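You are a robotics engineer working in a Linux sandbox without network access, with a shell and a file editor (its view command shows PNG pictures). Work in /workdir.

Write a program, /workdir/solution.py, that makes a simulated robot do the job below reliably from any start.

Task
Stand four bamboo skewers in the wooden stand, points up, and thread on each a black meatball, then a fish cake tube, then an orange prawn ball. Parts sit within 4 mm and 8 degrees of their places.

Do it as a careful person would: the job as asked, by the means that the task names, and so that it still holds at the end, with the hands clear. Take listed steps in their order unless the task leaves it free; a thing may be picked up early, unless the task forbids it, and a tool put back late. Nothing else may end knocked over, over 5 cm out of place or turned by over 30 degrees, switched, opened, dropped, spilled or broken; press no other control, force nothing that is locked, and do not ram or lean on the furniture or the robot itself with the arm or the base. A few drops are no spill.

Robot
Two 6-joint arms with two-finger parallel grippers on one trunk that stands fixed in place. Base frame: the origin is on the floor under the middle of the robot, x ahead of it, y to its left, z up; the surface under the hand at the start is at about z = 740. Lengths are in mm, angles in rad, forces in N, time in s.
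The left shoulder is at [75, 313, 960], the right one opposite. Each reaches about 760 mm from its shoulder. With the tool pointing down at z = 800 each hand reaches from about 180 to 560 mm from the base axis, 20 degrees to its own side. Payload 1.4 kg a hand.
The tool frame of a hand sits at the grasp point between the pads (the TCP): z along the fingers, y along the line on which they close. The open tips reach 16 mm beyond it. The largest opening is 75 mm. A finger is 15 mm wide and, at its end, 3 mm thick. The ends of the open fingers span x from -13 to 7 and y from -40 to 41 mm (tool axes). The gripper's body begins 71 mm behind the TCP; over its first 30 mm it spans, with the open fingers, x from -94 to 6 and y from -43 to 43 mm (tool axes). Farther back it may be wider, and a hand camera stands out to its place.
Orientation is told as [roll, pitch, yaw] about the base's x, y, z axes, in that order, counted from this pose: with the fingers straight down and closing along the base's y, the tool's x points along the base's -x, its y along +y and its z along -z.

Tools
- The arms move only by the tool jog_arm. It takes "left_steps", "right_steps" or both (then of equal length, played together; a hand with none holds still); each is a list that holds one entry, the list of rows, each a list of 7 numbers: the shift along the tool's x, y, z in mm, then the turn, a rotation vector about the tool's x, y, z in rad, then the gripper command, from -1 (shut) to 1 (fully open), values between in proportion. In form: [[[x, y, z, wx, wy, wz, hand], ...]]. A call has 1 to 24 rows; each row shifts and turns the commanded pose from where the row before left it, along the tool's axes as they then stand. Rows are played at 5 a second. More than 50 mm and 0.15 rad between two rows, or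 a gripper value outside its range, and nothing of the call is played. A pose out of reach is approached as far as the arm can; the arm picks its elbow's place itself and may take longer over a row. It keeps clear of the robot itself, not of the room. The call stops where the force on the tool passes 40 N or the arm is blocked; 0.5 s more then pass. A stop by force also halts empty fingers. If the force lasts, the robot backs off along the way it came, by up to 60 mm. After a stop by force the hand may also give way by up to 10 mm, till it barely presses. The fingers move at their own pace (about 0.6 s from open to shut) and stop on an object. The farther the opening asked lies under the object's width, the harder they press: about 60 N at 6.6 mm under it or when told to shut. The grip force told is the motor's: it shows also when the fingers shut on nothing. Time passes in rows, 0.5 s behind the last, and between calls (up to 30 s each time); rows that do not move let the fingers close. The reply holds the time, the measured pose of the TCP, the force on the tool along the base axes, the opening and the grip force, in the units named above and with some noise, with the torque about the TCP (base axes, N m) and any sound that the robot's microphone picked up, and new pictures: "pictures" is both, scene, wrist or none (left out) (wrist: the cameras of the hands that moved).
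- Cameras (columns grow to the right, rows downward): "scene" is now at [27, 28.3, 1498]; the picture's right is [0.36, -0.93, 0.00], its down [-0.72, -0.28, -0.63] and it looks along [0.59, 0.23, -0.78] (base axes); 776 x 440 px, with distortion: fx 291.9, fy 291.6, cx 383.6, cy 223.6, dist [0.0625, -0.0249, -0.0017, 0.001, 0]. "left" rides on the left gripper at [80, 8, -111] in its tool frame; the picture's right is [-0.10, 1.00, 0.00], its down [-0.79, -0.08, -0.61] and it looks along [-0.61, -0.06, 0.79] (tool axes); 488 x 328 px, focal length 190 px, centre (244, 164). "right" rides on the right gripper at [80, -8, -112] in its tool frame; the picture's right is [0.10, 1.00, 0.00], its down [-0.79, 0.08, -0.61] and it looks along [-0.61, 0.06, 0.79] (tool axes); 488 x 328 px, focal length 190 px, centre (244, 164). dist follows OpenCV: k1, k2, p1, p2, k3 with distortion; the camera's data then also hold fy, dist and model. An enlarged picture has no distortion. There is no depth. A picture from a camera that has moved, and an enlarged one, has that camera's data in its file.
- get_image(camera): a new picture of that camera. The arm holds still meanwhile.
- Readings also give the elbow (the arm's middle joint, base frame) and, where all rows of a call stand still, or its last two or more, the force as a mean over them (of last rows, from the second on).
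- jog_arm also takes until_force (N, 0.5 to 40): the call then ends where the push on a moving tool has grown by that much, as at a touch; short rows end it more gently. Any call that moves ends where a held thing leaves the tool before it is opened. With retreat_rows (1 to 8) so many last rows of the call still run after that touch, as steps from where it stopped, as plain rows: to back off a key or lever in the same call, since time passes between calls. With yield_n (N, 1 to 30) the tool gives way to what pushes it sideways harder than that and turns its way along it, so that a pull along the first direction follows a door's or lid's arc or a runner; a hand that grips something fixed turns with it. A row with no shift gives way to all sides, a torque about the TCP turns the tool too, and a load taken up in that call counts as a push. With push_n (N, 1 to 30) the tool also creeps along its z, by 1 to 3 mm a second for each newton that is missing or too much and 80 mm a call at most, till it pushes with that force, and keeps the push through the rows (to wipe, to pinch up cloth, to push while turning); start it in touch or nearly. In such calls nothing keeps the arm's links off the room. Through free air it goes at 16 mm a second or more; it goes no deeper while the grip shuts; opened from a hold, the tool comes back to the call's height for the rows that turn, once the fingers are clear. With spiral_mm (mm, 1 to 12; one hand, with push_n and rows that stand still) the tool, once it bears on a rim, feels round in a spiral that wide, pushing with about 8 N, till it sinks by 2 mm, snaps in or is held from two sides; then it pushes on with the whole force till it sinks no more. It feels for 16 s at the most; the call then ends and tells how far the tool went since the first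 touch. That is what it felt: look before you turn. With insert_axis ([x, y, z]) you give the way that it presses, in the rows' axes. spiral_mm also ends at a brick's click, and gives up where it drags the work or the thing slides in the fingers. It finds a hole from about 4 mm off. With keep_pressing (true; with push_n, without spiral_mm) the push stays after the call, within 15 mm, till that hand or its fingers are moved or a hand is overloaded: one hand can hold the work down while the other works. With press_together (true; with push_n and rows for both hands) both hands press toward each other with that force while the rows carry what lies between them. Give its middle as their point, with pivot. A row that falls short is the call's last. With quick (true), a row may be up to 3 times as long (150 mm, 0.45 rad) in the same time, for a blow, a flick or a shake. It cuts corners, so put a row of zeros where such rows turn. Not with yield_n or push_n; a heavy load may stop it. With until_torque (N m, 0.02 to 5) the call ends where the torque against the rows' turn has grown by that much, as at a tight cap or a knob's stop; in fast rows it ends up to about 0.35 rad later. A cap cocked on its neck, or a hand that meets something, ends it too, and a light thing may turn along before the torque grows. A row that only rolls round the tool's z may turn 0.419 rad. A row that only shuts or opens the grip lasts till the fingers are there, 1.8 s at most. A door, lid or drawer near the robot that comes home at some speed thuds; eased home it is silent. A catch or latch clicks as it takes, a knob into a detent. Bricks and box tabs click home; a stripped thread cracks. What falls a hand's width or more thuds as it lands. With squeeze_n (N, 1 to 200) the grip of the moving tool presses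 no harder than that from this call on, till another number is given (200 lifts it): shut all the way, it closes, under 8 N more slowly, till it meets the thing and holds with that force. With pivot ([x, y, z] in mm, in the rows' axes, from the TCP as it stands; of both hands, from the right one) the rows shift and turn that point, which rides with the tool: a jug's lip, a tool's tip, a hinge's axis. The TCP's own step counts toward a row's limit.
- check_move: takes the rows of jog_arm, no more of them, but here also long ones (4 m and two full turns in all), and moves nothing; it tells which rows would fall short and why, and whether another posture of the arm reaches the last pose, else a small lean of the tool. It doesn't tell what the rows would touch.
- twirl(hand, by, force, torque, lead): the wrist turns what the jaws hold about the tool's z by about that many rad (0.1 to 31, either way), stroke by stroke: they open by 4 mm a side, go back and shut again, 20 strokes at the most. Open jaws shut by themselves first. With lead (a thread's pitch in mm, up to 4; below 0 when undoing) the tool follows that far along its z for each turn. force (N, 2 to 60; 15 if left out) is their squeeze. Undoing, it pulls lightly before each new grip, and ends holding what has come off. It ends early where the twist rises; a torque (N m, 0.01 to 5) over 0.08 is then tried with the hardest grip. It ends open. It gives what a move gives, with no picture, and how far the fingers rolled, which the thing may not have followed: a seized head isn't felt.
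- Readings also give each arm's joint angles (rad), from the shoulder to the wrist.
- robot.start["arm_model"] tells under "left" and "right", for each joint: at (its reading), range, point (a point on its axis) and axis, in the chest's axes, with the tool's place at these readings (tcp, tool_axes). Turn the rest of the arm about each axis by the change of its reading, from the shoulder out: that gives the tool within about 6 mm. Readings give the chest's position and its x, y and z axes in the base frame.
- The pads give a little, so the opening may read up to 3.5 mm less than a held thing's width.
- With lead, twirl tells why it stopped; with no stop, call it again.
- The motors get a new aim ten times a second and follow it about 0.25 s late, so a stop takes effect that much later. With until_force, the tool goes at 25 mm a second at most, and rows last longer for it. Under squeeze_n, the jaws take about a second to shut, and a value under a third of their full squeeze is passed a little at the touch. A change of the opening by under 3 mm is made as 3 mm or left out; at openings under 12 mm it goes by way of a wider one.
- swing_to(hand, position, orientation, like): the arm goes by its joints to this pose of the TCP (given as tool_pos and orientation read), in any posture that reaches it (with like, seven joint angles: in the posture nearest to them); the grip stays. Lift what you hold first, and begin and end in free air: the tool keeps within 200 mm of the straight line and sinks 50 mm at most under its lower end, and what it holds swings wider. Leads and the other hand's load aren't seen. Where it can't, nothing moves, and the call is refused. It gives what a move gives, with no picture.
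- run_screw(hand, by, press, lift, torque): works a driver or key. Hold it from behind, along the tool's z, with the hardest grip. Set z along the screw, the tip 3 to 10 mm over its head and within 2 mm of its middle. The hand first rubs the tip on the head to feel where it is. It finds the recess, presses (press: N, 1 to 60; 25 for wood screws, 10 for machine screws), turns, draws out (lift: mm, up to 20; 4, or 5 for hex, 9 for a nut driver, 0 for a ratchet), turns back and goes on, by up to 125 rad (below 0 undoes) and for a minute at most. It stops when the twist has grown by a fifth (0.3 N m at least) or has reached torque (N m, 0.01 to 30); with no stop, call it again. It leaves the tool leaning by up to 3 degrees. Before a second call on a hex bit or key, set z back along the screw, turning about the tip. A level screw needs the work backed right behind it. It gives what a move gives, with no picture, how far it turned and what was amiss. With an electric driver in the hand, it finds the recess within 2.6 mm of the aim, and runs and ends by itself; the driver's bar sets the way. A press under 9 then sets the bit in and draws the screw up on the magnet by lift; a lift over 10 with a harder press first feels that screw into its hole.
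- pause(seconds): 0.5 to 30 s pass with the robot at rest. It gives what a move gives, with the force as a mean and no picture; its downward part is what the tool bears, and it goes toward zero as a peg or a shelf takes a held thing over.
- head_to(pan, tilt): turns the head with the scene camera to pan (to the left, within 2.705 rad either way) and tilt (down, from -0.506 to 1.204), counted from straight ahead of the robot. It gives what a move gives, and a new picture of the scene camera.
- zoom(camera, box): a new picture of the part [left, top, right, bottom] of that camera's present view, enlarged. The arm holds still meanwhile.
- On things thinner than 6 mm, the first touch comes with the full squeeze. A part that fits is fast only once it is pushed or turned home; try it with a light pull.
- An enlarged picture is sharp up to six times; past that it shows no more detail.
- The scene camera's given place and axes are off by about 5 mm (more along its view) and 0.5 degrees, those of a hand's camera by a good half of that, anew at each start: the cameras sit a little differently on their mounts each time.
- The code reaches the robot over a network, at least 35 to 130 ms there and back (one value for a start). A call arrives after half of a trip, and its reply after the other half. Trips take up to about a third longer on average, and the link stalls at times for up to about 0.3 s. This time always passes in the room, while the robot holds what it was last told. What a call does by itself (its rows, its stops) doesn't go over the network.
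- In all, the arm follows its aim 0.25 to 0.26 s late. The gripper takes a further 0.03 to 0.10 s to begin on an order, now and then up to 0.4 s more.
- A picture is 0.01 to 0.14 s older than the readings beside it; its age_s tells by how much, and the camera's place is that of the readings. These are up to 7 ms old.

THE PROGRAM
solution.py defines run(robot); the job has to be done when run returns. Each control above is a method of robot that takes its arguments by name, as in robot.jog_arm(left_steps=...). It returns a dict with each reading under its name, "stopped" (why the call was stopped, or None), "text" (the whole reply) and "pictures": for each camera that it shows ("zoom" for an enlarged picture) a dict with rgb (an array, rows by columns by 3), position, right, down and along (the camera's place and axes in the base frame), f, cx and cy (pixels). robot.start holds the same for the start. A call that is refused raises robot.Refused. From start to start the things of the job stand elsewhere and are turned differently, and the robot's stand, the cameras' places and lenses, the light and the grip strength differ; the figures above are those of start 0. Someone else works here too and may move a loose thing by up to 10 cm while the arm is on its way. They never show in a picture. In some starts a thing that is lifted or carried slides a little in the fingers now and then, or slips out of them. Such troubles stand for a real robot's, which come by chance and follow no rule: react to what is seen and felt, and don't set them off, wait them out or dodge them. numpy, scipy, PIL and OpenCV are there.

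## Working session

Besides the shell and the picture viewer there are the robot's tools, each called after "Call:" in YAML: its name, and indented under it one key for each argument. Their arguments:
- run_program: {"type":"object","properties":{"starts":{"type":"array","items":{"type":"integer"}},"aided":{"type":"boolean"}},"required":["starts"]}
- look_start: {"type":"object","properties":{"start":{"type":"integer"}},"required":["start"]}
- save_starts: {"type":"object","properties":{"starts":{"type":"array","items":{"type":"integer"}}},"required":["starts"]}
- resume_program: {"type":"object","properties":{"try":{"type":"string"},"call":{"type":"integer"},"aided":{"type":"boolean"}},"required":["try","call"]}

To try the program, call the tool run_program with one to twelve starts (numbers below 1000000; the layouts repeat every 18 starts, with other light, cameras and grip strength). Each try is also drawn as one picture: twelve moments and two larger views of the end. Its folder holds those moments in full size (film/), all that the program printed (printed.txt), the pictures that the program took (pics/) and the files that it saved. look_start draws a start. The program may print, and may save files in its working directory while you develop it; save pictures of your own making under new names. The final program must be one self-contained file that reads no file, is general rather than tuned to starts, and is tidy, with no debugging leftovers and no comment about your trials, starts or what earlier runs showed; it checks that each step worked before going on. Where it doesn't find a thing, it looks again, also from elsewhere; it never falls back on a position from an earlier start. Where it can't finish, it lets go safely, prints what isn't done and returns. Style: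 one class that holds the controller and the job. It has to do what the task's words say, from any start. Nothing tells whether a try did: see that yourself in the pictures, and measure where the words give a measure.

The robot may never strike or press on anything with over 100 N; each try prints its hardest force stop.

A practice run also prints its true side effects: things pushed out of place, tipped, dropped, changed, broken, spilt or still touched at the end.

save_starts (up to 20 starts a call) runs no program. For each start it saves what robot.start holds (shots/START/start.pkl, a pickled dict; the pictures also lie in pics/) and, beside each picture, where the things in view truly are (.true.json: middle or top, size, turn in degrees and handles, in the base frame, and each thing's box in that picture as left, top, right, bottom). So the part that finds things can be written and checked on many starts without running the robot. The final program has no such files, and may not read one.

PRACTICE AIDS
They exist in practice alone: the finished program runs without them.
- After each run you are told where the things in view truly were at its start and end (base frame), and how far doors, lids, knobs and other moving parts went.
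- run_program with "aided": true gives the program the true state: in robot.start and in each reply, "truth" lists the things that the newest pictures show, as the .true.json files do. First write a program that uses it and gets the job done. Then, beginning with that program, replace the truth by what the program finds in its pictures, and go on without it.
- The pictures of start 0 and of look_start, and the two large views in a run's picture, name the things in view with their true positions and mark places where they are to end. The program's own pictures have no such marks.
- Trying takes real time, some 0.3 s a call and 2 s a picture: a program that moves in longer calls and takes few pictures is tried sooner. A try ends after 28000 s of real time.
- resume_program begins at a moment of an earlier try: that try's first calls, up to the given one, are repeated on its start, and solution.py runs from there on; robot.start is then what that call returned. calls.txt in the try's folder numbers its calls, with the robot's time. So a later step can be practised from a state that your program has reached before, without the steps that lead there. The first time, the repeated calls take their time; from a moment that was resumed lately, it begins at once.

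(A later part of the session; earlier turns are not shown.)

```bash
cd /workdir && ls -la . src dev runs && cat dev/build.sh && cat src/00_head.py src/01_const.py
```

```text
.:
total 144
drwxr-xr-x  9 agent agent  4096 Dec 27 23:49 .
drwxr-xr-x 22 root  root   4096 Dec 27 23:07 ..
drwxr-xr-x  2 agent agent  4096 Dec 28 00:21 __pycache__
drwxr-xr-x  2 agent agent  4096 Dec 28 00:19 dev
-rw-r--r--  1 agent agent 52265 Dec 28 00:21 main.py
drwxr-xr-x  2 agent agent  4096 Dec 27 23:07 pics
drwxr-xr-x 17 agent agent  4096 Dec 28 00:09 runs
drwxr-xr-x 20 agent agent  4096 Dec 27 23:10 shots
-rw-r--r--  1 agent agent 52265 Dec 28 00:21 solution.py
drwxr-xr-x  2 agent agent  4096 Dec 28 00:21 src
drwxr-xr-x  3 agent agent  4096 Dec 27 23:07 start0
-rw-r--r--  1 agent agent   646 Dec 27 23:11 survey.py

dev:
total 64
drwxr-xr-x 2 agent agent 4096 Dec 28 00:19 .
drwxr-xr-x 9 agent agent 4096 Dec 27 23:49 ..
-rw-r--r-- 1 agent agent 2514 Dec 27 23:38 ba.py
-rw-r--r-- 1 agent agent 2099 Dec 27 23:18 base.py
-rwxr-xr-x 1 agent agent  154 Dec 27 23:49 build.sh
-rw-r--r-- 1 agent agent 2549 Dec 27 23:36 fitk.py
-rw-r--r-- 1 agent agent 1685 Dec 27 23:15 kin.py
-rw-r--r-- 1 agent agent 1426 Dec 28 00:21 kp.py
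-rw-r--r-- 1 agent agent  640 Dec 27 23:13 mont.py
-rw-r--r-- 1 agent agent 3299 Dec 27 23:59 p1.py
-rw-r--r-- 1 agent agent 9730 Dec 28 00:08 p2.py
-rw-r--r-- 1 agent agent 2820 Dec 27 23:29 pnp.py
-rw-r--r-- 1 agent agent 3090 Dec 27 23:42 pnp2.py
-rw-r--r-- 1 agent agent 3729 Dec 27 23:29 vis.py

runs:
total 68
drwxr-xr-x 17 agent agent 4096 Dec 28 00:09 .
drwxr-xr-x  9 agent agent 4096 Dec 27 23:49 ..
drwxr-xr-x  3 agent agent 4096 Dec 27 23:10 002_start1
drwxr-xr-x  4 agent agent 4096 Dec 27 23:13 003_start1
drwxr-xr-x  4 agent agent 4096 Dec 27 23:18 004_start1
drwxr-xr-x  4 agent agent 4096 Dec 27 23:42 005_start1
drwxr-xr-x  4 agent agent 4096 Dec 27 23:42 005_start2
drwxr-xr-x  4 agent agent 4096 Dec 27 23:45 006_start0
drwxr-xr-x  4 agent agent 4096 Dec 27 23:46 006_start13
drwxr-xr-x  4 agent agent 4096 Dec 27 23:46 006_start16
drwxr-xr-x  4 agent agent 4096 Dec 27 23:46 006_start17
drwxr-xr-x  4 agent agent 4096 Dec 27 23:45 006_start3
drwxr-xr-x  4 agent agent 4096 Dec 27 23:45 006_start4
drwxr-xr-x  4 agent agent 4096 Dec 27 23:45 006_start6
drwxr-xr-x  4 agent agent 4096 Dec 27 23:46 006_start9
drwxr-xr-x  4 agent agent 4096 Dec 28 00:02 007_start16
drwxr-xr-x  4 agent agent 4096 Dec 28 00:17 008_start16

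src:
total 72
drwxr-xr-x 2 agent agent  4096 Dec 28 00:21 .
drwxr-xr-x 9 agent agent  4096 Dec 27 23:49 ..
-rw-r--r-- 1 agent agent  2446 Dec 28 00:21 00_head.py
-rw-r--r-- 1 agent agent  1359 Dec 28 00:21 01_const.py
-rw-r--r-- 1 agent agent 10384 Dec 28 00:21 10_geom.py
-rw-r--r-- 1 agent agent 11110 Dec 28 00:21 20_arm.py
-rw-r--r-- 1 agent agent  6938 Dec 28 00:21 25_plan.py
-rw-r--r-- 1 agent agent 14954 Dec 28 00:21 30_see.py
-rw-r--r-- 1 agent agent  5074 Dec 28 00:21 40_things.py
#!/bin/bash
# build.sh [extra files appended]
cd /workdir; cat src/[0-9]*.py > main.py; cat main.py "$@" > solution.py; python3 -m py_compile solution.py
"""Stand four skewers in the wooden stand and thread a meatball, a tube and a prawn ball on each.

Lengths are in mm and angles in rad; poses are 4 x 4 matrices in the base frame.
The arm's readings are several degrees off, so every hand picture is matched to the edges of
the stand, holder and board, and a Kalman filter learns each arm's errors from the matches.
"""
from types import SimpleNamespace as Record

import cv2
import numpy as np
from scipy.ndimage import map_coordinates, maximum_filter1d
from scipy.spatial.distance import cdist
from scipy.spatial.transform import Rotation

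DEG = np.pi / 180
UP = np.array([0.0, 0.0, 1.0])
TOOL_DOWN = np.diag([-1.0, 1.0, -1.0])
JOINTS = [0, 1, 3, 4, 5, 6]

# The kit. Boxes are (low corner, high corner) about their own middle, with z over the floor.
TABLE_Z = 740.0
BOARD_Z = 750.0
STAND = np.array([[-44.9, -115.0, 751.9], [44.9, 115.0, 787.5]])
LABEL = np.array([[-37.15, -50.25, 788.15], [-18.85, 50.25, 788.15]])
HOLDER = np.array([[-14.0, -79.8, 750.3], [14.0, 79.8, 785.7]])
BOARD = np.array([[-159.0, -359.0, TABLE_Z], [158.6, 359.0, 749.7]])
BOARD_FROM_HOLDER = np.array([-110.0, 240.2, 0.0])
STAND_SLOTS = (75.0, 25.0, -25.0, -75.0)
HOLDER_SLOTS = (-59.8, -19.8, 20.2, 60.2)
CARD = np.array([[180.0, -260.0, TABLE_Z], [300.0, 260.0, 1080.0]])

# A skewer, along its z from the foot: a flat paddle that is wide along y, then the round shaft.
# Round bodies are rows of (radius, z); hues are the ranges of what the function hues gives.
HOLDER_FLOOR = 760.0
STAND_FLOOR = 762.0
PADDLE = np.array([[-2.0, -5.5, 0.0], [2.0, 5.5, 50.0]])
TIP = np.array([0.0, 0.0, 148.0])
SKEWER = Record(name="skewer", body=[(2, 50), (2, 140), (0.6, 148)], hues=[(-0.01, 0.16), (0.08, 0.45)], squeeze=15.0)

# The food in the order of threading; its hole runs along z, and seat is its height on the skewer.
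BALL = [(13.25 * np.sin(a), 13.25 * np.cos(a)) for a in np.linspace(20, 160, 15) * DEG]
MEATBALL = Record(name="meatball", body=BALL, radius=13.25, half=12.5, seat=62.0,
                  hues=[(-0.06, 0.06), (-0.08, 0.08)], squeeze=3.0)
TUBE = Record(name="fish cake tube", body=[(9.3, 13), (10.8, 11), (10.8, -11), (9.3, -13)], radius=10.8, half=13.0, seat=87.5,
              hues=[(-0.02, 0.3), (0.02, 0.4)], squeeze=3.0)
PRAWN = Record(name="prawn ball", body=BALL, radius=13.25, half=12.5, seat=113.0,
               hues=[(0.1, 0.45), (0.12, 0.7)], squeeze=3.0)
FOOD = (MEATBALL, TUBE, PRAWN)
# The arms.
FULL_OPENING = 75.0
STRAIGHT_ELBOW = 0.24
JOINT_LAG = np.array([0.007, 0.021, 0.013, 0.014, 0.007, 0.009])
LINK_WEIGHTS = np.array([13.7, 9.8, 4.4, 3.9, 6.9])
SLACK = np.array([0.14, 0.05, 0.02, 0.02, 0.1, 0.07]) * DEG
PLAY_WIDTH = 0.003

# An arm's errors, six of each: joint offsets, sag per N m, gear slack, the shoulder's pose,
# what is left at the present place, and the camera's mount.
LOCAL = slice(24, 30)
ERROR_MEAN = np.r_[np.zeros(12), -SLACK, np.zeros(18)]
ERROR_SPREAD = np.r_[np.array([1.2, 1.2, 1.2, 2.2, 2.5, 4.0]) * DEG,
                     np.array([0.01, 0.08, 0.1, 0.4, 1.2, 0.3]) * DEG,
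                     np.full(6, 0.04 * DEG),
                     8, 8, 8, np.array([0.7, 1.3, 0.7]) * DEG,
                     0.45, 0.45, 0.4, np.full(3, 0.08 * DEG),
                     3, 3, 3, np.full(3, 0.35 * DEG)]

SCENE_SPREAD = np.r_[5, 5, 8, np.full(3, 0.5 * DEG)]
MOUNT_SPREAD = np.r_[4, 4, 4, np.full(3, 0.3 * DEG)]

# The hand in its tool frame. A finger is told by rows of z, front x, back x and thickness.
FINGER = np.array([[15.5, -6, 5, 2.4], [-12, -31, 6, 6.5], [-32, -50, 7, 14.5], [-43, -62, 7.5, 19],
                   [-52, -90, 8, 23], [-66, -94, 8, 24]])
FINGERTIP = np.array([4.3, 1.6, 14.9])
PALM = np.array([[-94.0, -46.0, -92.0], [8.0, 46.0, -63.0]])
GRASP = np.array([-1.0, 0.0, 7.5])
PROFILE_STEP = 0.1
```

```bash
cd /workdir && cat src/10_geom.py src/20_arm.py
```

```text
def unit(v):
    v = np.asarray(v, float)
    return v / np.maximum(np.linalg.norm(v, axis=-1, keepdims=True), 1e-12)


def turn(vector):
    return Rotation.from_rotvec(vector).as_matrix()


def turn_vector(axes):
    return Rotation.from_matrix(axes).as_rotvec()


def turn_onto(a, b):
    """The least rotation that takes the unit vector a to b."""
    normal = np.cross(a, b)
    return turn(unit(normal) * np.arctan2(np.linalg.norm(normal), np.dot(a, b)))


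def pose(position=(0, 0, 0), axes=None):
    axes = np.eye(3) if axes is None else np.asarray(axes)
    matrix = np.tile(np.eye(4), np.broadcast_shapes(np.shape(position)[:-1], axes.shape[:-2]) + (1, 1))
    matrix[..., :3, 3], matrix[..., :3, :3] = position, axes
    return matrix


def inverse(matrix):
    return np.linalg.inv(matrix)


def carry(matrix, points):
    """Points carried by a pose, or by each of many."""
    points = np.asarray(points, float)
    origin = matrix[..., None, :3, 3] if points.ndim > 1 else matrix[..., :3, 3]
    return points @ np.swapaxes(matrix[..., :3, :3], -1, -2) + origin


def shifted(matrix, shift):
    return pose(matrix[..., :3, 3] + shift, matrix[..., :3, :3])


def nudged(matrix, step):
    """The pose shifted by step[:3] and turned about its own origin by step[3:]."""
    return pose(matrix[..., :3, 3] + step[..., :3], turn(step[..., 3:6]) @ matrix[..., :3, :3])


def difference(to, origin):
    """The step that nudges origin to the other pose."""
    spin = turn_vector(to[..., :3, :3] @ np.swapaxes(origin[..., :3, :3], -1, -2))
    return np.concatenate([to[..., :3, 3] - origin[..., :3, 3], spin], -1)


def flat_pose(x, y, yaw):
    return pose((x, y, 0), turn(UP * yaw))


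def tool_axes(heading, tilt):
    """Axes of a tool that leans from straight down by tilt, towards heading."""
    return turn(UP * heading) @ turn([0, -tilt, 0]) @ TOOL_DOWN


def gripping(point, axes):
    """The pose of a tool with these axes that has the point between its pads."""
    return pose(point - axes @ GRASP, axes)


def bearing(vector):
    return np.arctan2(vector[..., 1], vector[..., 0])


def angle_between(a, b):
    return np.arccos(np.clip(np.sum(unit(a) * unit(b), -1), -1, 1))


def between(start, end, step):
    """Poses on the straight way from one pose to another, at most step mm apart."""
    way = difference(end, start)
    count = int(max(np.linalg.norm(way[:3]), 280 * np.linalg.norm(way[3:])) / step) + 1
    return nudged(start, np.outer(np.arange(1, count + 1) / count, way))


def spheres(points, radius):
    points = np.reshape(points, (-1, 3))
    return np.c_[points, np.broadcast_to(radius, len(points))]


def corners(box):
    return np.array([[box[i, 0], box[j, 1], box[k, 2]] for i in (0, 1) for j in (0, 1) for k in (0, 1)])


def box_distance(box, points):
    outside = np.maximum(box[0] - points, points - box[1])
    return np.linalg.norm(np.maximum(outside, 0), axis=-1) + np.minimum(outside.max(-1), 0)


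def spaced(a, b, step):
    count = max(2, int(np.linalg.norm(np.subtract(b, a)) / step))
    return a + np.subtract(b, a) * (np.arange(count)[:, None] + 0.5) / count


def with_pose(view, matrix):
    return Record(**{**vars(view), "pose": matrix})


def project(view, points):
    local = (np.asarray(points, float) - view.pose[:3, 3]) @ view.pose[:3, :3]
    depth = np.maximum(local[..., 2:], 1e-3)
    return view.centre + view.f * local[..., :2] / depth


def rays(view, pixels):
    flat = (np.asarray(pixels, float) - view.centre) / view.f
    return unit(np.concatenate([flat, np.ones_like(flat[..., :1])], -1) @ view.pose[:3, :3].T)


def at_height(view, pixels, z):
    ray = rays(view, pixels)
    return view.pose[:3, 3] + ray * (z - view.pose[2, 3]) / ray[..., 2:]


def in_picture(view, pixels, margin=2.0):
    size = np.array(view.rgb.shape[1::-1])
    return np.all((pixels > margin) & (pixels < size - margin), -1)


def sample(image, pixels):
    where = [pixels[..., 1] - 0.5, pixels[..., 0] - 0.5]
    if image.ndim == 2:
        return map_coordinates(image, where, order=1, mode="nearest")
    return np.stack([sample(image[..., k], pixels) for k in range(image.shape[2])], -1)


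def blurred(image, sigma):
    return cv2.GaussianBlur(np.asarray(image, np.float32), (0, 0), sigma)


def hues(rgb):
    """How much redder than green, and how much greener than blue, a colour is."""
    red, green, blue = np.moveaxis(rgb + 3.0, -1, 0)
    return (red - green) / (red + green), (green - blue) / (green + blue)


def peak(strength, offsets, width):
    """Place and height of the strongest peak in each row; a peak at a row's end has height 0."""
    best = strength.argmax(1)
    height = strength.max(1)
    weight = np.maximum(strength - 0.6 * height[:, None], 0) * (np.abs(offsets - offsets[best, None]) < width)
    place = (weight * offsets).sum(1) / (weight.sum(1) + 1e-9)
    return place, height * (best > 0) * (best < len(offsets) - 1)


def find_steps(image, pixels, normals, reach, half=0.5):
    """The strongest rise of the image (or change of a colour image) along each normal."""
    offsets = np.arange(-reach, reach + half / 4, half / 2)
    across = np.arange(-reach - half, reach + half * 1.25, half / 2)[:len(offsets) + 4]
    profile = sample(image, pixels[:, None] + normals[:, None] * across[:, None])
    rise = profile[:, 4:] - profile[:, :-4]
    place, height = peak(np.linalg.norm(rise, axis=-1) if rise.ndim == 3 else rise, offsets, 3.2 * half)
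    return pixels + normals * place[:, None], height


def picture_normals(view, points, directions, outward):
    """Pixels of points on edges, and the edges' normals in the picture on the outward side."""
    pixels = project(view, points)
    along = unit(project(view, points + 0.2 * directions) - pixels)
    normals = along[:, ::-1] * [-1, 1]
    side = np.sum((project(view, points + 0.2 * outward) - pixels) * normals, -1)
    return pixels, normals * np.where(side < 0, -1, 1)[:, None]


def box_outline(box, eye, step):
    """Points, directions and outward vectors along the edges that bound a box seen from eye."""
    points, directions, outward = [], [], []
    for axis in range(3):
        a, b = [k for k in range(3) if k != axis]
        if box[1, axis] <= box[0, axis]:
            continue
        for i in (0, 1):
            for j in (0, 1):
                if ((eye[a] - box[i, a]) * (2 * i - 1) > 0) == ((eye[b] - box[j, b]) * (2 * j - 1) > 0):
                    continue
                ends, out = box.copy(), np.zeros(3)
                ends[:, a], ends[:, b] = box[i, a], box[j, b]
                out[a], out[b] = 2 * i - 1, 2 * j - 1
                line = spaced(ends[0], ends[1], step)
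                points.append(line)
                directions.append(np.tile(np.eye(3)[axis], (len(line), 1)))
                outward.append(np.tile(out, (len(line), 1)))
    return np.vstack(points), np.vstack(directions), np.vstack(outward)


def rim_outline(box, sides, step):
    """The same along chosen sides (near, right, far, left) of a box's top."""
    loop = [[box[i, 0], box[j, 1], box[1, 2]] for i, j in ((0, 1), (0, 0), (1, 0), (1, 1), (0, 1))]
    lines = [(spaced(np.array(loop[k]), loop[k + 1], step), unit(np.subtract(loop[k + 1], loop[k]))) for k in sides]
    directions = np.vstack([np.tile(direction, (len(line), 1)) for line, direction in lines])
    return np.vstack([line for line, _ in lines]), directions, np.cross(directions, UP)


def hidden_by_box(box, place, eye, points):
    """Which points lie behind the box at that place, seen from eye."""
    origin = carry(inverse(place), eye)
    ray = carry(inverse(place), points) - origin
    ray = np.where(np.abs(ray) < 1e-9, 1e-9, ray)
    crossings = (box[:, None] - origin) / ray
    enter, leave = crossings.min(0).max(-1), crossings.max(0).min(-1)
    return (enter < leave) & (enter < 1) & (leave > 0)


def hidden_by_spheres(balls, eye, points):
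    """Which points have one of the spheres between them and the eye."""
    sight = unit(points - eye)
    depth = sight @ (balls[:, :3] - eye).T
    aside = np.sum((balls[:, :3] - eye) ** 2, 1) - depth ** 2
    nearer = depth < np.linalg.norm(points - eye, axis=1, keepdims=True) + balls[:, 3] / 2
    return np.any((aside < balls[:, 3] ** 2) & (depth > 0) & nearer, 1)


def revolved(body):
    angles = np.arange(40) * np.pi / 20
    return np.array([[radius * np.cos(a), radius * np.sin(a), z] for radius, z in body for a in angles])


def silhouette(vertices, eye, step):
    """Points along the outline of a convex body seen from eye, and outward vectors across the sight."""
    frame = turn_onto(UP, unit(vertices.mean(0) - eye))
    local = (vertices - eye) @ frame
    loop = vertices[cv2.convexHull((100 * local[:, :2] / local[:, 2:]).astype(np.float32), returnPoints=False)[:, 0]]
    sides = np.roll(loop, -1, 0) - loop
    outward = unit(np.cross(sides, loop - eye))
    outward *= np.sign(np.sum(outward * (loop - vertices.mean(0)), 1, keepdims=True))
    ends = np.cumsum(np.linalg.norm(np.cross(sides, unit(loop - eye)), axis=1))
    share = np.interp(np.arange(step / 2, ends[-1], step), np.r_[0, ends], np.arange(len(loop) + 1))
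    index = share.astype(int)
    return loop[index] + sides[index] * (share - index)[:, None], outward[index]


def likeness(rgb, kind):
    """From 0 to 1, how well colours suit a kind of thing."""
    outside = sum(np.maximum(low - hue, 0) + np.maximum(hue - high, 0) for hue, (low, high) in zip(hues(rgb), kind.hues))
    return np.clip(1 - outside / 0.04, 0, 1)


def robust_fit(residuals, spread, scale):
    """Gauss-Newton with outliers weighted down; returns the parameters and their covariance.

    residuals(x) gives errors in standard deviations; spread is a square root of the prior
    covariance of x, whose prior mean is 0.
    """
    size = spread.shape[1]
    z = np.zeros(size)
    for _ in range(6):
        errors = residuals(spread @ z)
        slope = np.stack([residuals(spread @ (z + 0.01 * e)) - errors for e in np.eye(size)], 1) / 0.01
        weight = 1 / (1 + (errors / scale) ** 2)
        normal = slope.T @ (slope * weight[:, None]) + np.eye(size)
        step = np.linalg.solve(normal, slope.T @ (weight * errors) + z)
        z -= step
        if np.abs(slope @ step).max(initial=0) < 0.02 * np.min(scale):
            break
    return spread @ z, spread @ np.linalg.inv(normal) @ spread.T


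class SkewerJob:
    """The controller and the job. A step that doesn't work raises RuntimeError."""

    # ------------------------------------------------------------------ arms and their errors

    def __init__(self, robot):
        self.robot = robot
        self.reply = robot.start
        self.random = np.random.default_rng(0)
        self.arms = [self.describe_arm("left", 1), self.describe_arm("right", -1)]
        self.left, self.right = self.arms
        self.stand = self.holder = self.board = self.scene_fix = None
        self.parts, self.skewers, self.clutter = [], [], np.zeros((0, 4))

    def describe_arm(self, name, side):
        start = self.robot.start
        model = start["arm_model"][name]
        chest = pose(start["chest position"], np.transpose(start["chest axes"]))
        arm = Record(name=name, side=side, at=np.array(model["at"])[JOINTS], range=np.array(model["range"])[JOINTS],
                     points=carry(chest, np.array(model["point"])[JOINTS]),
                     axes=unit(np.array(model["axis"])[JOINTS] @ chest[:3, :3].T),
                     home=chest @ pose(model["tcp"], turn(turn_vector(np.transpose(model["tool_axes"])))))
        arm.twists = np.zeros((6, 4, 4))
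        arm.twists[:, :3, :3] = np.cross(np.eye(3), arm.axes[:, None])
        arm.twists[:, :3, 3] = np.cross(arm.points, arm.axes)
        arm.q, arm.play = arm.at.copy(), np.zeros(6)
        arm.errors, arm.covariance = ERROR_MEAN.copy(), np.diag(ERROR_SPREAD ** 2)
        arm.lag = np.outer([-1, 1], JOINT_LAG)
        arm.read = arm.command = self.read_pose(arm, start)
        arm.mount = inverse(arm.read) @ self.view_of(start["pictures"][name]).pose
        arm.tool_fix, arm.grip, arm.width, arm.load = np.eye(4), 1.0, FULL_OPENING, None
        arm.calibrated = False
        return arm

    @staticmethod
    def read_pose(arm, reply):
        axes = Rotation.from_euler("xyz", reply[arm.name + "_orientation"]).as_matrix() @ TOOL_DOWN
        return pose(reply[arm.name + "_tool_pos"], axes)

    @staticmethod
    def chain(arm, q):
        """The tool's pose and the joints' points and axes, for one or many sets of joint angles."""
        angle = (q - arm.at)[..., None, None]
        steps = np.eye(4) + np.sin(angle) * arm.twists + (1 - np.cos(angle)) * (arm.twists @ arm.twists)
        frames = [steps[..., 0, :, :]]
        for joint in range(1, 6):
            frames.append(frames[-1] @ steps[..., joint, :, :])
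        frames = np.stack(frames, -3)
        points = (frames[..., :3, :3] @ arm.points[..., None])[..., 0] + frames[..., :3, 3]
        return frames[..., 5, :, :] @ arm.home, points, (frames[..., :3, :3] @ arm.axes[..., None])[..., 0]

    @staticmethod
    def jacobian(point, points, axes):
        return np.swapaxes(np.concatenate([np.cross(axes, point[..., None, :] - points), axes], -1), -1, -2)

    def solve(self, arm, targets, q=None):
        """Joint angles for tool poses, and how far (rad) they stay from a limit or a straight elbow."""
        targets = np.asarray(targets)
        if q is None:
            q = np.tile([0.0, 0.7, 1.3, 0.3, np.pi / 2, 0.0], targets.shape[:-2] + (1,))
            q[..., 0] = bearing(carry(targets, [-45, 0, -185]) - arm.points[0]) * np.sign(arm.axes[0, 2])
        weights = np.array([1, 1, 1, 200, 200, 200.0])
        for _ in range(25):
            tool, points, axes = self.chain(arm, q)
            error = difference(targets, tool) * weights
            if np.abs(error).max() < 0.02:
                break
            slope = self.jacobian(tool[..., :3, 3], points, axes) * weights[:, None]
            across = np.swapaxes(slope, -1, -2)
            step = np.linalg.solve(across @ slope + 20 * np.eye(6), across @ error[..., None])[..., 0]
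            q = q + step * np.minimum(1, 0.4 / np.maximum(np.abs(step).max(-1, keepdims=True), 1e-9))
            q[..., 2] = np.maximum(q[..., 2], STRAIGHT_ELBOW + 0.03)
        margin = np.minimum(q - arm.range[:, 0], arm.range[:, 1] - q).min(-1)
        margin = np.minimum(margin, (q[..., 2] - STRAIGHT_ELBOW) / 2)
        return q, np.where(np.abs(error).max(-1) < 0.5, margin, -1.0)

    def bend(self, arm, q, play, errors):
        """What takes the read pose of the camera at these joint angles to its true pose."""
        offset, sag, slack, base, local, mount = errors.reshape(6, 6)
        tool, points, axes = self.chain(arm, q)
        hand = carry(tool, [-40, 0, -85])[..., None, :]
        masses = np.concatenate([(points[..., 1:3, :] + points[..., 2:4, :]) / 2, points[..., 4:, :], hand], -2)
        borne = np.triu(np.ones((6, 5)), -1) * LINK_WEIGHTS
        levers = borne @ masses - borne.sum(1)[:, None] * points
        torque = np.sum(axes * np.cross(levers, -UP), -1) / 1000
        bent = self.chain(arm, q + offset + sag * torque + slack * play)[0]
        shoulder = pose(arm.points[0])
        bent = nudged(nudged(shoulder, base) @ inverse(shoulder) @ bent, local)
        return bent @ arm.mount @ nudged(np.eye(4), mount) @ inverse(tool @ arm.mount)

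    def tool(self, arm):
        """The true pose of the tool, as well as it is known."""
        return self.bend(arm, arm.q, arm.play, arm.errors) @ arm.read @ arm.tool_fix

    def joints_for(self, arm, target, q=None):
        """The joint readings at which the tool truly has the target pose, and their margin."""
        q, margin = self.solve(arm, target, q)
        for _ in range(2):
            fix = self.bend(arm, q, np.clip(arm.play + (q - arm.q) / PLAY_WIDTH, -1, 1), arm.errors)
            q, margin = self.solve(arm, inverse(fix) @ target @ inverse(arm.tool_fix), q)
        return q, margin

    def take_readings(self, reply):
        self.reply = reply
        for arm in self.arms:
            arm.width = reply[arm.name + "_gripper_width"]
            self.follow(arm, self.read_pose(arm, reply), np.array(reply[arm.name + "_joint angles"])[JOINTS])
            self.carry_load(arm)

    def carry_load(self, arm):
        if arm.load is not None:
            arm.load.pose = self.tool(arm) @ arm.hold

    def follow(self, arm, read, seed):
        """Take a new read pose; the part of the error that is local fades with the way gone."""
        q = self.solve(arm, read, seed)[0]
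        step = difference(read, arm.read)
        keep = np.exp(-(np.linalg.norm(step[:3]) + 200 * np.linalg.norm(step[3:])) / 120)
        fade = np.ones(36)
        fade[LOCAL] = keep
        arm.errors = arm.errors * fade
        arm.covariance = arm.covariance * np.outer(fade, fade) + np.diag((1 - fade ** 2) * ERROR_SPREAD ** 2)
        arm.play = np.clip(arm.play + (q - arm.q) / PLAY_WIDTH, -1, 1)
        arm.q, arm.read = q, read

    # ------------------------------------------------------------------ motion

    def play_rows(self, arm, commands, rest=0, **options):
        """Send the arm through commanded poses. Returns whether it ran to the end."""
        poses, last = [], arm.command
        for command in commands:
            step = difference(command, last)
            count = int(max(np.linalg.norm(step[:3]) / 45, np.linalg.norm(step[3:]) / 0.14)) + 1
            poses += [nudged(last, step * k / count) for k in range(1, count + 1)]
            last = command
        poses += [last] * rest
        for first in range(0, len(poses), 24):
            rows = []
            for command in poses[first:first + 24]:
                step = inverse(arm.command) @ command
                rows.append([*np.round(step[:3, 3], 4).tolist(), *np.round(turn_vector(step[:3, :3]), 6).tolist(), arm.grip])
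                arm.command = command
            self.take_readings(self.robot.jog_arm(**{arm.name + "_steps": [rows]}, **options))
            if self.reply["stopped"] or np.linalg.norm(arm.read[:3, 3] - arm.command[:3, 3]) > 45:
                arm.command = arm.read
                return False
        return True

    def drive(self, arm, path, rest=1, **options):
        """Move through joint angles, commanding each joint ahead by what its friction costs."""
        lead = self.solve(arm, arm.command, arm.q)[0] - arm.q
        last, commands, sense = arm.q, [], np.zeros(6)
        for q in path:
            moving = np.abs(q - last) > 0.0007
            sense = np.where(moving, np.sign(q - last), sense)
            wanted = np.where(sense > 0, arm.lag[1], np.where(sense < 0, arm.lag[0], lead))
            if not commands and np.abs(wanted - lead).max() > 0.008:
                commands.append(last + lead + 0.75 * (wanted - lead))
            last = np.where(moving, q, last)
            commands.append(last + wanted)
        commands = np.clip(commands, arm.range[:, 0] + 0.01, arm.range[:, 1] - 0.01)
        commands[:, 2] = np.maximum(commands[:, 2], STRAIGHT_ELBOW + 0.05)
        offset = arm.command @ inverse(self.chain(arm, arm.q + lead)[0])
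        done = self.play_rows(arm, list(offset @ self.chain(arm, commands)[0]), rest, **options)
        if done:
            for joint in np.flatnonzero(sense):
                side = int(sense[joint] > 0)
                arm.lag[side, joint] += 0.5 * np.clip(commands[-1, joint] - arm.q[joint] - arm.lag[side, joint], -0.02, 0.02)
        return done

    def move(self, arm, q, **options):
        if not self.drive(arm, q, **options):
            raise RuntimeError(f"the {arm.name} arm was stopped: {self.reply['stopped']}")

    def glide(self, arm, target, step=12.0, **options):
        """Move the tool straight to a true pose, step mm a row."""
        path = between(self.tool(arm), target, step)
        q, margin = self.joints_for(arm, path, np.tile(arm.q, (len(path), 1)))
        if margin.min() < 0.005:
            raise RuntimeError(f"the {arm.name} hand can't reach {np.round(target[:3, 3])}")
        self.move(arm, q, **options)

    def settle(self, arm, point, goal, allowed, tries=5):
        """Bring a point of the tool to the goal, within so many mm ahead, sideways and up.

        As few and as light joints as possible make the steps, since the heavy ones stick and slip.
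        """
        for attempt in range(tries + 1):
            tool = self.tool(arm)
            side = unit(tool[:3, 1] * [1, 1, 0])
            frame = np.array([np.cross(side, UP), side, UP]) / np.reshape(allowed, (3, 1))
            error = frame @ (goal - carry(tool, point))
            if np.abs(error).max() <= 1 or attempt == tries:
                return np.abs(error).max()
            _, points, axes = self.chain(arm, arm.q)
            slope = frame @ self.jacobian(carry(arm.read, point), points, axes)[:3]
            for joints in ([3], [4], [3, 4], [2, 3, 4], [1, 3, 4], [0, 1, 2, 3]):
                step = np.zeros(6)
                step[joints] = np.linalg.lstsq(slope[:, joints], error, rcond=None)[0]
                if np.abs(error - slope @ step).max() < 0.6 and np.abs(step).max() < 0.025:
                    break
            self.move(arm, [arm.q + step])

    def set_opening(self, arm, opening, **options):
        arm.grip = float(np.clip(2 * opening / FULL_OPENING - 1, -1, 1))
        self.play_rows(arm, [], 1, **options)
```

```bash
cd /workdir && cat src/25_plan.py src/40_things.py
```

```text
    # ------------------------------------------------------------------ finding a free way

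    @staticmethod
    def hand_spheres(arm, opening):
        """Spheres that fill the fingers, the palm, the motor and the camera, in the tool frame."""
        rows = []
        for z in np.arange(14.3, -62, -4.5):
            front, back, thick = (np.interp(-z, -FINGER[:, 0], FINGER[:, k]) for k in (1, 2, 3))
            xs = np.linspace(front + thick / 2, back - thick / 2, int((back - front) / max(4.5, thick / 2)) + 1)
            rows += [[x, side * (opening + thick) / 2, z, thick / 2] for x in xs for side in (-1, 1)]
        lens = carry(inverse(arm.tool_fix) @ arm.mount, [0, 0, -11])
        return np.vstack([rows, spheres(np.mgrid[-82:-4:6j, -32:32:5j, -78:-77].T, 16),
                          spheres(spaced(np.array([-45, 0, -90]), [-45, 0, -190], 20), 33),
                          spheres([-80, 0, -100], 18), spheres(spaced(np.array([-20, 0, -121]), lens, 7), 6),
                          spheres(lens, 16)])

    @staticmethod
    def thing_spheres(thing):
        """Spheres that fill a skewer or a piece of food, in its own frame."""
        if thing.kind is SKEWER:
            heights = np.arange(2, TIP[2], 4.0)
            return spheres(np.outer(heights, UP), np.where(heights < PADDLE[1, 2], 5.0, 2.3))
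        if thing.kind is TUBE:
            return spheres(np.outer([-5.0, 0.0, 5.0], UP), TUBE.radius + 1)
        return spheres(np.zeros(3), thing.kind.radius)

    def placed_spheres(self, thing):
        own = self.thing_spheres(thing)
        return spheres(carry(thing.pose, own[:, :3]), own[:, 3])

    def arm_spheres(self, arm, tools, q, opening, loaded=True):
        """Middles and radii of spheres that fill the hand, its load and the forearm at many poses."""
        hand = self.hand_spheres(arm, opening)
        if loaded and arm.load is not None:
            load = self.thing_spheres(arm.load)
            hand = np.vstack([hand, spheres(carry(arm.hold, load[:, :3]), load[:, 3])])
        joints = self.chain(arm, q)[1]
        links = [joints[:, a] + (joints[:, a + 1] - joints[:, a]) * share
                 for a, count in ((2, 10), (3, 3), (4, 2)) for share in np.arange(count) / count]
        middles = np.concatenate([carry(tools, hand[:, :3]), np.stack(links, 1)], 1)
        return middles, np.r_[hand[:, 3], np.full(len(links), 46.0)]

    def obstacles(self, arm, things):
        """Spheres for these things, the clutter on the table and the other arm."""
        other = self.other(arm)
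        middles, radii = self.arm_spheres(other, self.tool(other)[None], other.q[None], other.width)
        return np.vstack([self.clutter, spheres(middles[0, ::-3], radii[::-3] + 20), *map(self.placed_spheres, things)])

    def other(self, arm):
        return self.right if arm is self.left else self.left

    def things(self, *but):
        """What stands on the table, without these."""
        left_out = [id(thing) for thing in (*but, self.left.load, self.right.load)]
        return [thing for thing in self.skewers + self.parts if id(thing) not in left_out]

    def room(self, arm, tools, q, opening, things, floor=0.0):
        """The arm's least distance to anything at each pose. It may come close to the floor level."""
        middles, radii = self.arm_spheres(arm, tools, q, opening)
        gaps = middles[..., 2] - TABLE_Z + 7 * (floor >= TABLE_Z)
        if self.stand is not None:
            for box, place in ((STAND, self.stand), (HOLDER, self.holder), (BOARD, self.board), (CARD, self.board)):
                gaps = np.minimum(gaps, box_distance(box, carry(inverse(place), middles.reshape(-1, 3))).reshape(gaps.shape)
                                  + 7 * (floor >= box[1, 2]))
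        gaps, obstacles = (gaps - radii).min(1), self.obstacles(arm, things)
        for index, points in enumerate(middles):
            near = obstacles[box_distance(np.array([points.min(0), points.max(0)]), obstacles[:, :3]) - obstacles[:, 3] < 80]
            gaps[index] = (cdist(points, near[:, :3]) - radii[:, None] - near[:, 3]).min(initial=gaps[index])
        return gaps

    def detour(self, arm, start, end, attempt):
        """Poses to pass on the way: none, then ever higher and nearer to the shoulder, then by chance."""
        if attempt == 0:
            return []
        height = min(start[2, 3], end[2, 3]) + 25 * attempt if attempt < 12 else self.random.uniform(840, 1080)
        passes = []
        for end_pose in (start, end):
            out = (end_pose[:3, 3] - arm.points[0]) * [1, 1, 0]
            rise = max(height - end_pose[2, 3], 0)
            back = np.clip(np.linalg.norm(out) - 480, 0, 0.5 * rise)
            passes.append(shifted(end_pose, rise * UP - back * unit(out)))
        if attempt >= 12:
            passes.insert(1, shifted(nudged(passes[0], difference(passes[1], passes[0]) / 2), self.random.normal(0, [70, 70, 25])))
            passes = [shifted(passed, self.random.normal(0, [15, 15, 0])) for passed in passes]
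        return passes

    def travel(self, arm, target, keep=15.0):
        """Move to a true pose by a way that keeps clear of everything that is known."""
        start = self.tool(arm)
        for attempt in range(90):
            stops = [start, *self.detour(arm, start, target, attempt), target]
            legs = [between(a, b, 22) for a, b in zip(stops, stops[1:]) if np.abs(a - b).max() > 1e-6]
            path = np.concatenate([start[None]] + legs)
            q, margin = self.joints_for(arm, path)
            if margin[1:].min() < min(0.02, margin[0], margin[-1]) - 0.005 or margin[-1] < 0 or np.abs(np.diff(q, axis=0)).max() > 0.4:
                continue
            room = self.room(arm, path, q, arm.width, self.things())
            ends = [room[k] - 1 + 0.2 * np.linalg.norm(path[:, :3, 3] - path[k, :3, 3], axis=1) for k in (0, -1)]
            if np.all(room >= np.minimum(keep, np.minimum(*ends))):
                return self.move(arm, q[1:])
        raise RuntimeError(f"the {arm.name} arm finds no free way to {np.round(target[:3, 3])}")

    def rate(self, arm, visits, opening, things, floor=0.0):
        """How good each row of tool poses is in reach and room; below 0 where it can't be done."""
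        visits = np.asarray(visits)
        q, margin = self.joints_for(arm, visits.reshape(-1, 4, 4))
        margin = margin.reshape(visits.shape[:2]).min(1)
        able = np.flatnonzero(margin > 0.03)
        score = np.full(len(visits), -1.0)
        if len(able):
            q = q.reshape(visits.shape[:2] + (6,))[able]
            room = self.room(arm, visits[able].reshape(-1, 4, 4), q.reshape(-1, 6), opening, things, floor)
            room = room.reshape(len(able), -1).min(1)
            value = np.minimum(room / 10, 1) + 0.5 * np.minimum(margin[able] / 0.2, 1) + 0.1 * np.sin(q[:, 0, 4])
            score[able] = np.where(room > 2.5, value, -1.0)
        return score

    # ------------------------------------------------------------------ skewers and food in pictures

    def outline(self, view, thing, place):
        """The points of a thing's outline that a view shows if it is at that place, and outward vectors."""
        eye = view.pose[:3, 3]
        pieces = [carry(place, revolved(thing.kind.body))]
        if thing.kind is SKEWER:
            pieces.append(carry(place, corners(PADDLE)))
        for arm in self.arms:
            if arm.load is thing and thing.kind is not SKEWER:
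                side = self.tool(arm)[:3, 1]
                squash = np.clip(1 - (arm.width + 0.5) / (2 * thing.kind.radius), 0, 0.3)
                pieces[0] = pieces[0] - squash * np.outer((pieces[0] - place[:3, 3]) @ side, side)
        points, outward = (np.vstack(column) for column in zip(*(silhouette(piece, eye, 1.5) for piece in pieces)))
        seen = in_picture(view, project(view, points), 4) & ~self.covered(view, points + 0.5 * outward, thing)
        for box, where in ((STAND, self.stand), (HOLDER, self.holder)):
            seen &= ~hidden_by_box(box + [[0], [1]], where, eye, points)
        return points[seen], outward[seen]

    @staticmethod
    def edge_profiles(view, kind, points, outward, offsets):
        """How much it looks like the rim of this kind of thing, at offsets (mm) outward of the points."""
        pixel = np.linalg.norm(points - view.pose[:3, 3], axis=1).mean() / view.f
        image = blurred(view.rgb / view.white, 1.0)
        half = max(0.2, 1.2 * pixel)

        def colours(shift):
            return sample(image, project(view, points[:, None] + outward[:, None] * (offsets + shift)[:, None]))

        inner, outer = colours(-half), colours(half)
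        change = (outer - inner) / ((outer + inner).mean(-1, keepdims=True) + 40)
        grey = change.mean(-1, keepdims=True)
        strength = np.linalg.norm(np.concatenate([grey, 2 * (change - grey)], -1), axis=-1)
        if kind is MEATBALL:
            strength = strength * np.where(grey[..., 0] > 0, 1, 0.3)
        return strength * likeness(colours(-half - 0.5), kind)

    def search_outline(self, profiles, slope, reach):
        """The parameters (in standard deviations) that lay most outline points on a rim."""
        best, radius = np.zeros(slope.shape[1]), 1.3
        while True:
            width = max(radius * np.linalg.norm(slope, axis=1).mean() / 5, 0.15)
            wide = maximum_filter1d(profiles / (profiles + 0.06), 2 * int(width / PROFILE_STEP) + 1, axis=1)
            tries = best + radius * self.random.normal(size=(2000, len(best))) * self.random.uniform(0.3, 1, (2000, 1))
            index = np.clip((tries @ slope.T + reach) / PROFILE_STEP + 0.5, 0, wide.shape[1] - 1).astype(int)
            score = wide[np.arange(len(slope)), index].mean(1) - 0.006 * np.sum(tries ** 2, 1)
            best, radius = tries[np.argsort(-score)[:5]].mean(0), 0.45 * radius
            if width <= 0.15:
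                return best

    def fit_thing(self, thing, views, spread, pivot=(0, 0, 0)):
        """Fit a thing's outline in the views; returns its pose and the share of the outline that matched.

        The columns of spread are the likely shifts and turns about the pivot, a point of the thing.
        """
        about = thing.pose @ pose(pivot)
        z = np.zeros(spread.shape[1])
        for stage in range(3):
            place = nudged(about, spread @ z) @ pose(np.negative(pivot))
            outlines = [(view, *self.outline(view, thing, place)) for view in views]
            outlines = [outline for outline in outlines if len(outline[1]) >= 6]
            if not outlines:
                return thing.pose, 0.0
            points, outward = (np.vstack([outline[k] for outline in outlines]) for k in (1, 2))
            slope = np.c_[outward, np.cross(points - carry(place, pivot), outward)] @ spread
            reach = 1.0 + (3 * np.linalg.norm(slope, axis=1).max() if stage == 0 else 0)
            offsets = np.arange(-reach, reach, PROFILE_STEP)
            profiles = np.vstack([self.edge_profiles(outline[0], thing.kind, *outline[1:], offsets) for outline in outlines])
            if stage == 0:
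                z = self.search_outline(profiles, slope, reach)
                continue
            found, height = peak(profiles, offsets, 0.4)
            good = height > 0.02
            owner = np.concatenate([np.full(len(outline[1]), k) for k, outline in enumerate(outlines)])
            growth = np.eye(len(outlines))[owner] * (0.1 if thing.kind is SKEWER else 0.4)
            rows, aim = np.c_[slope, growth][good], (found + slope @ z)[good]
            x = np.r_[z, np.zeros(len(outlines))]
            for _ in range(5):
                weight = 1 / (1 + ((rows @ x - aim) / 0.3) ** 2) / 0.7 ** 2
                x = np.linalg.solve(rows.T @ (rows * weight[:, None]) + np.eye(len(x)), rows.T @ (weight * aim))
            z = x[:len(z)]
        share = np.sum(np.abs(rows @ x - aim) < 0.45) / len(points)
        return nudged(about, spread @ z) @ pose(np.negative(pivot)), share
```

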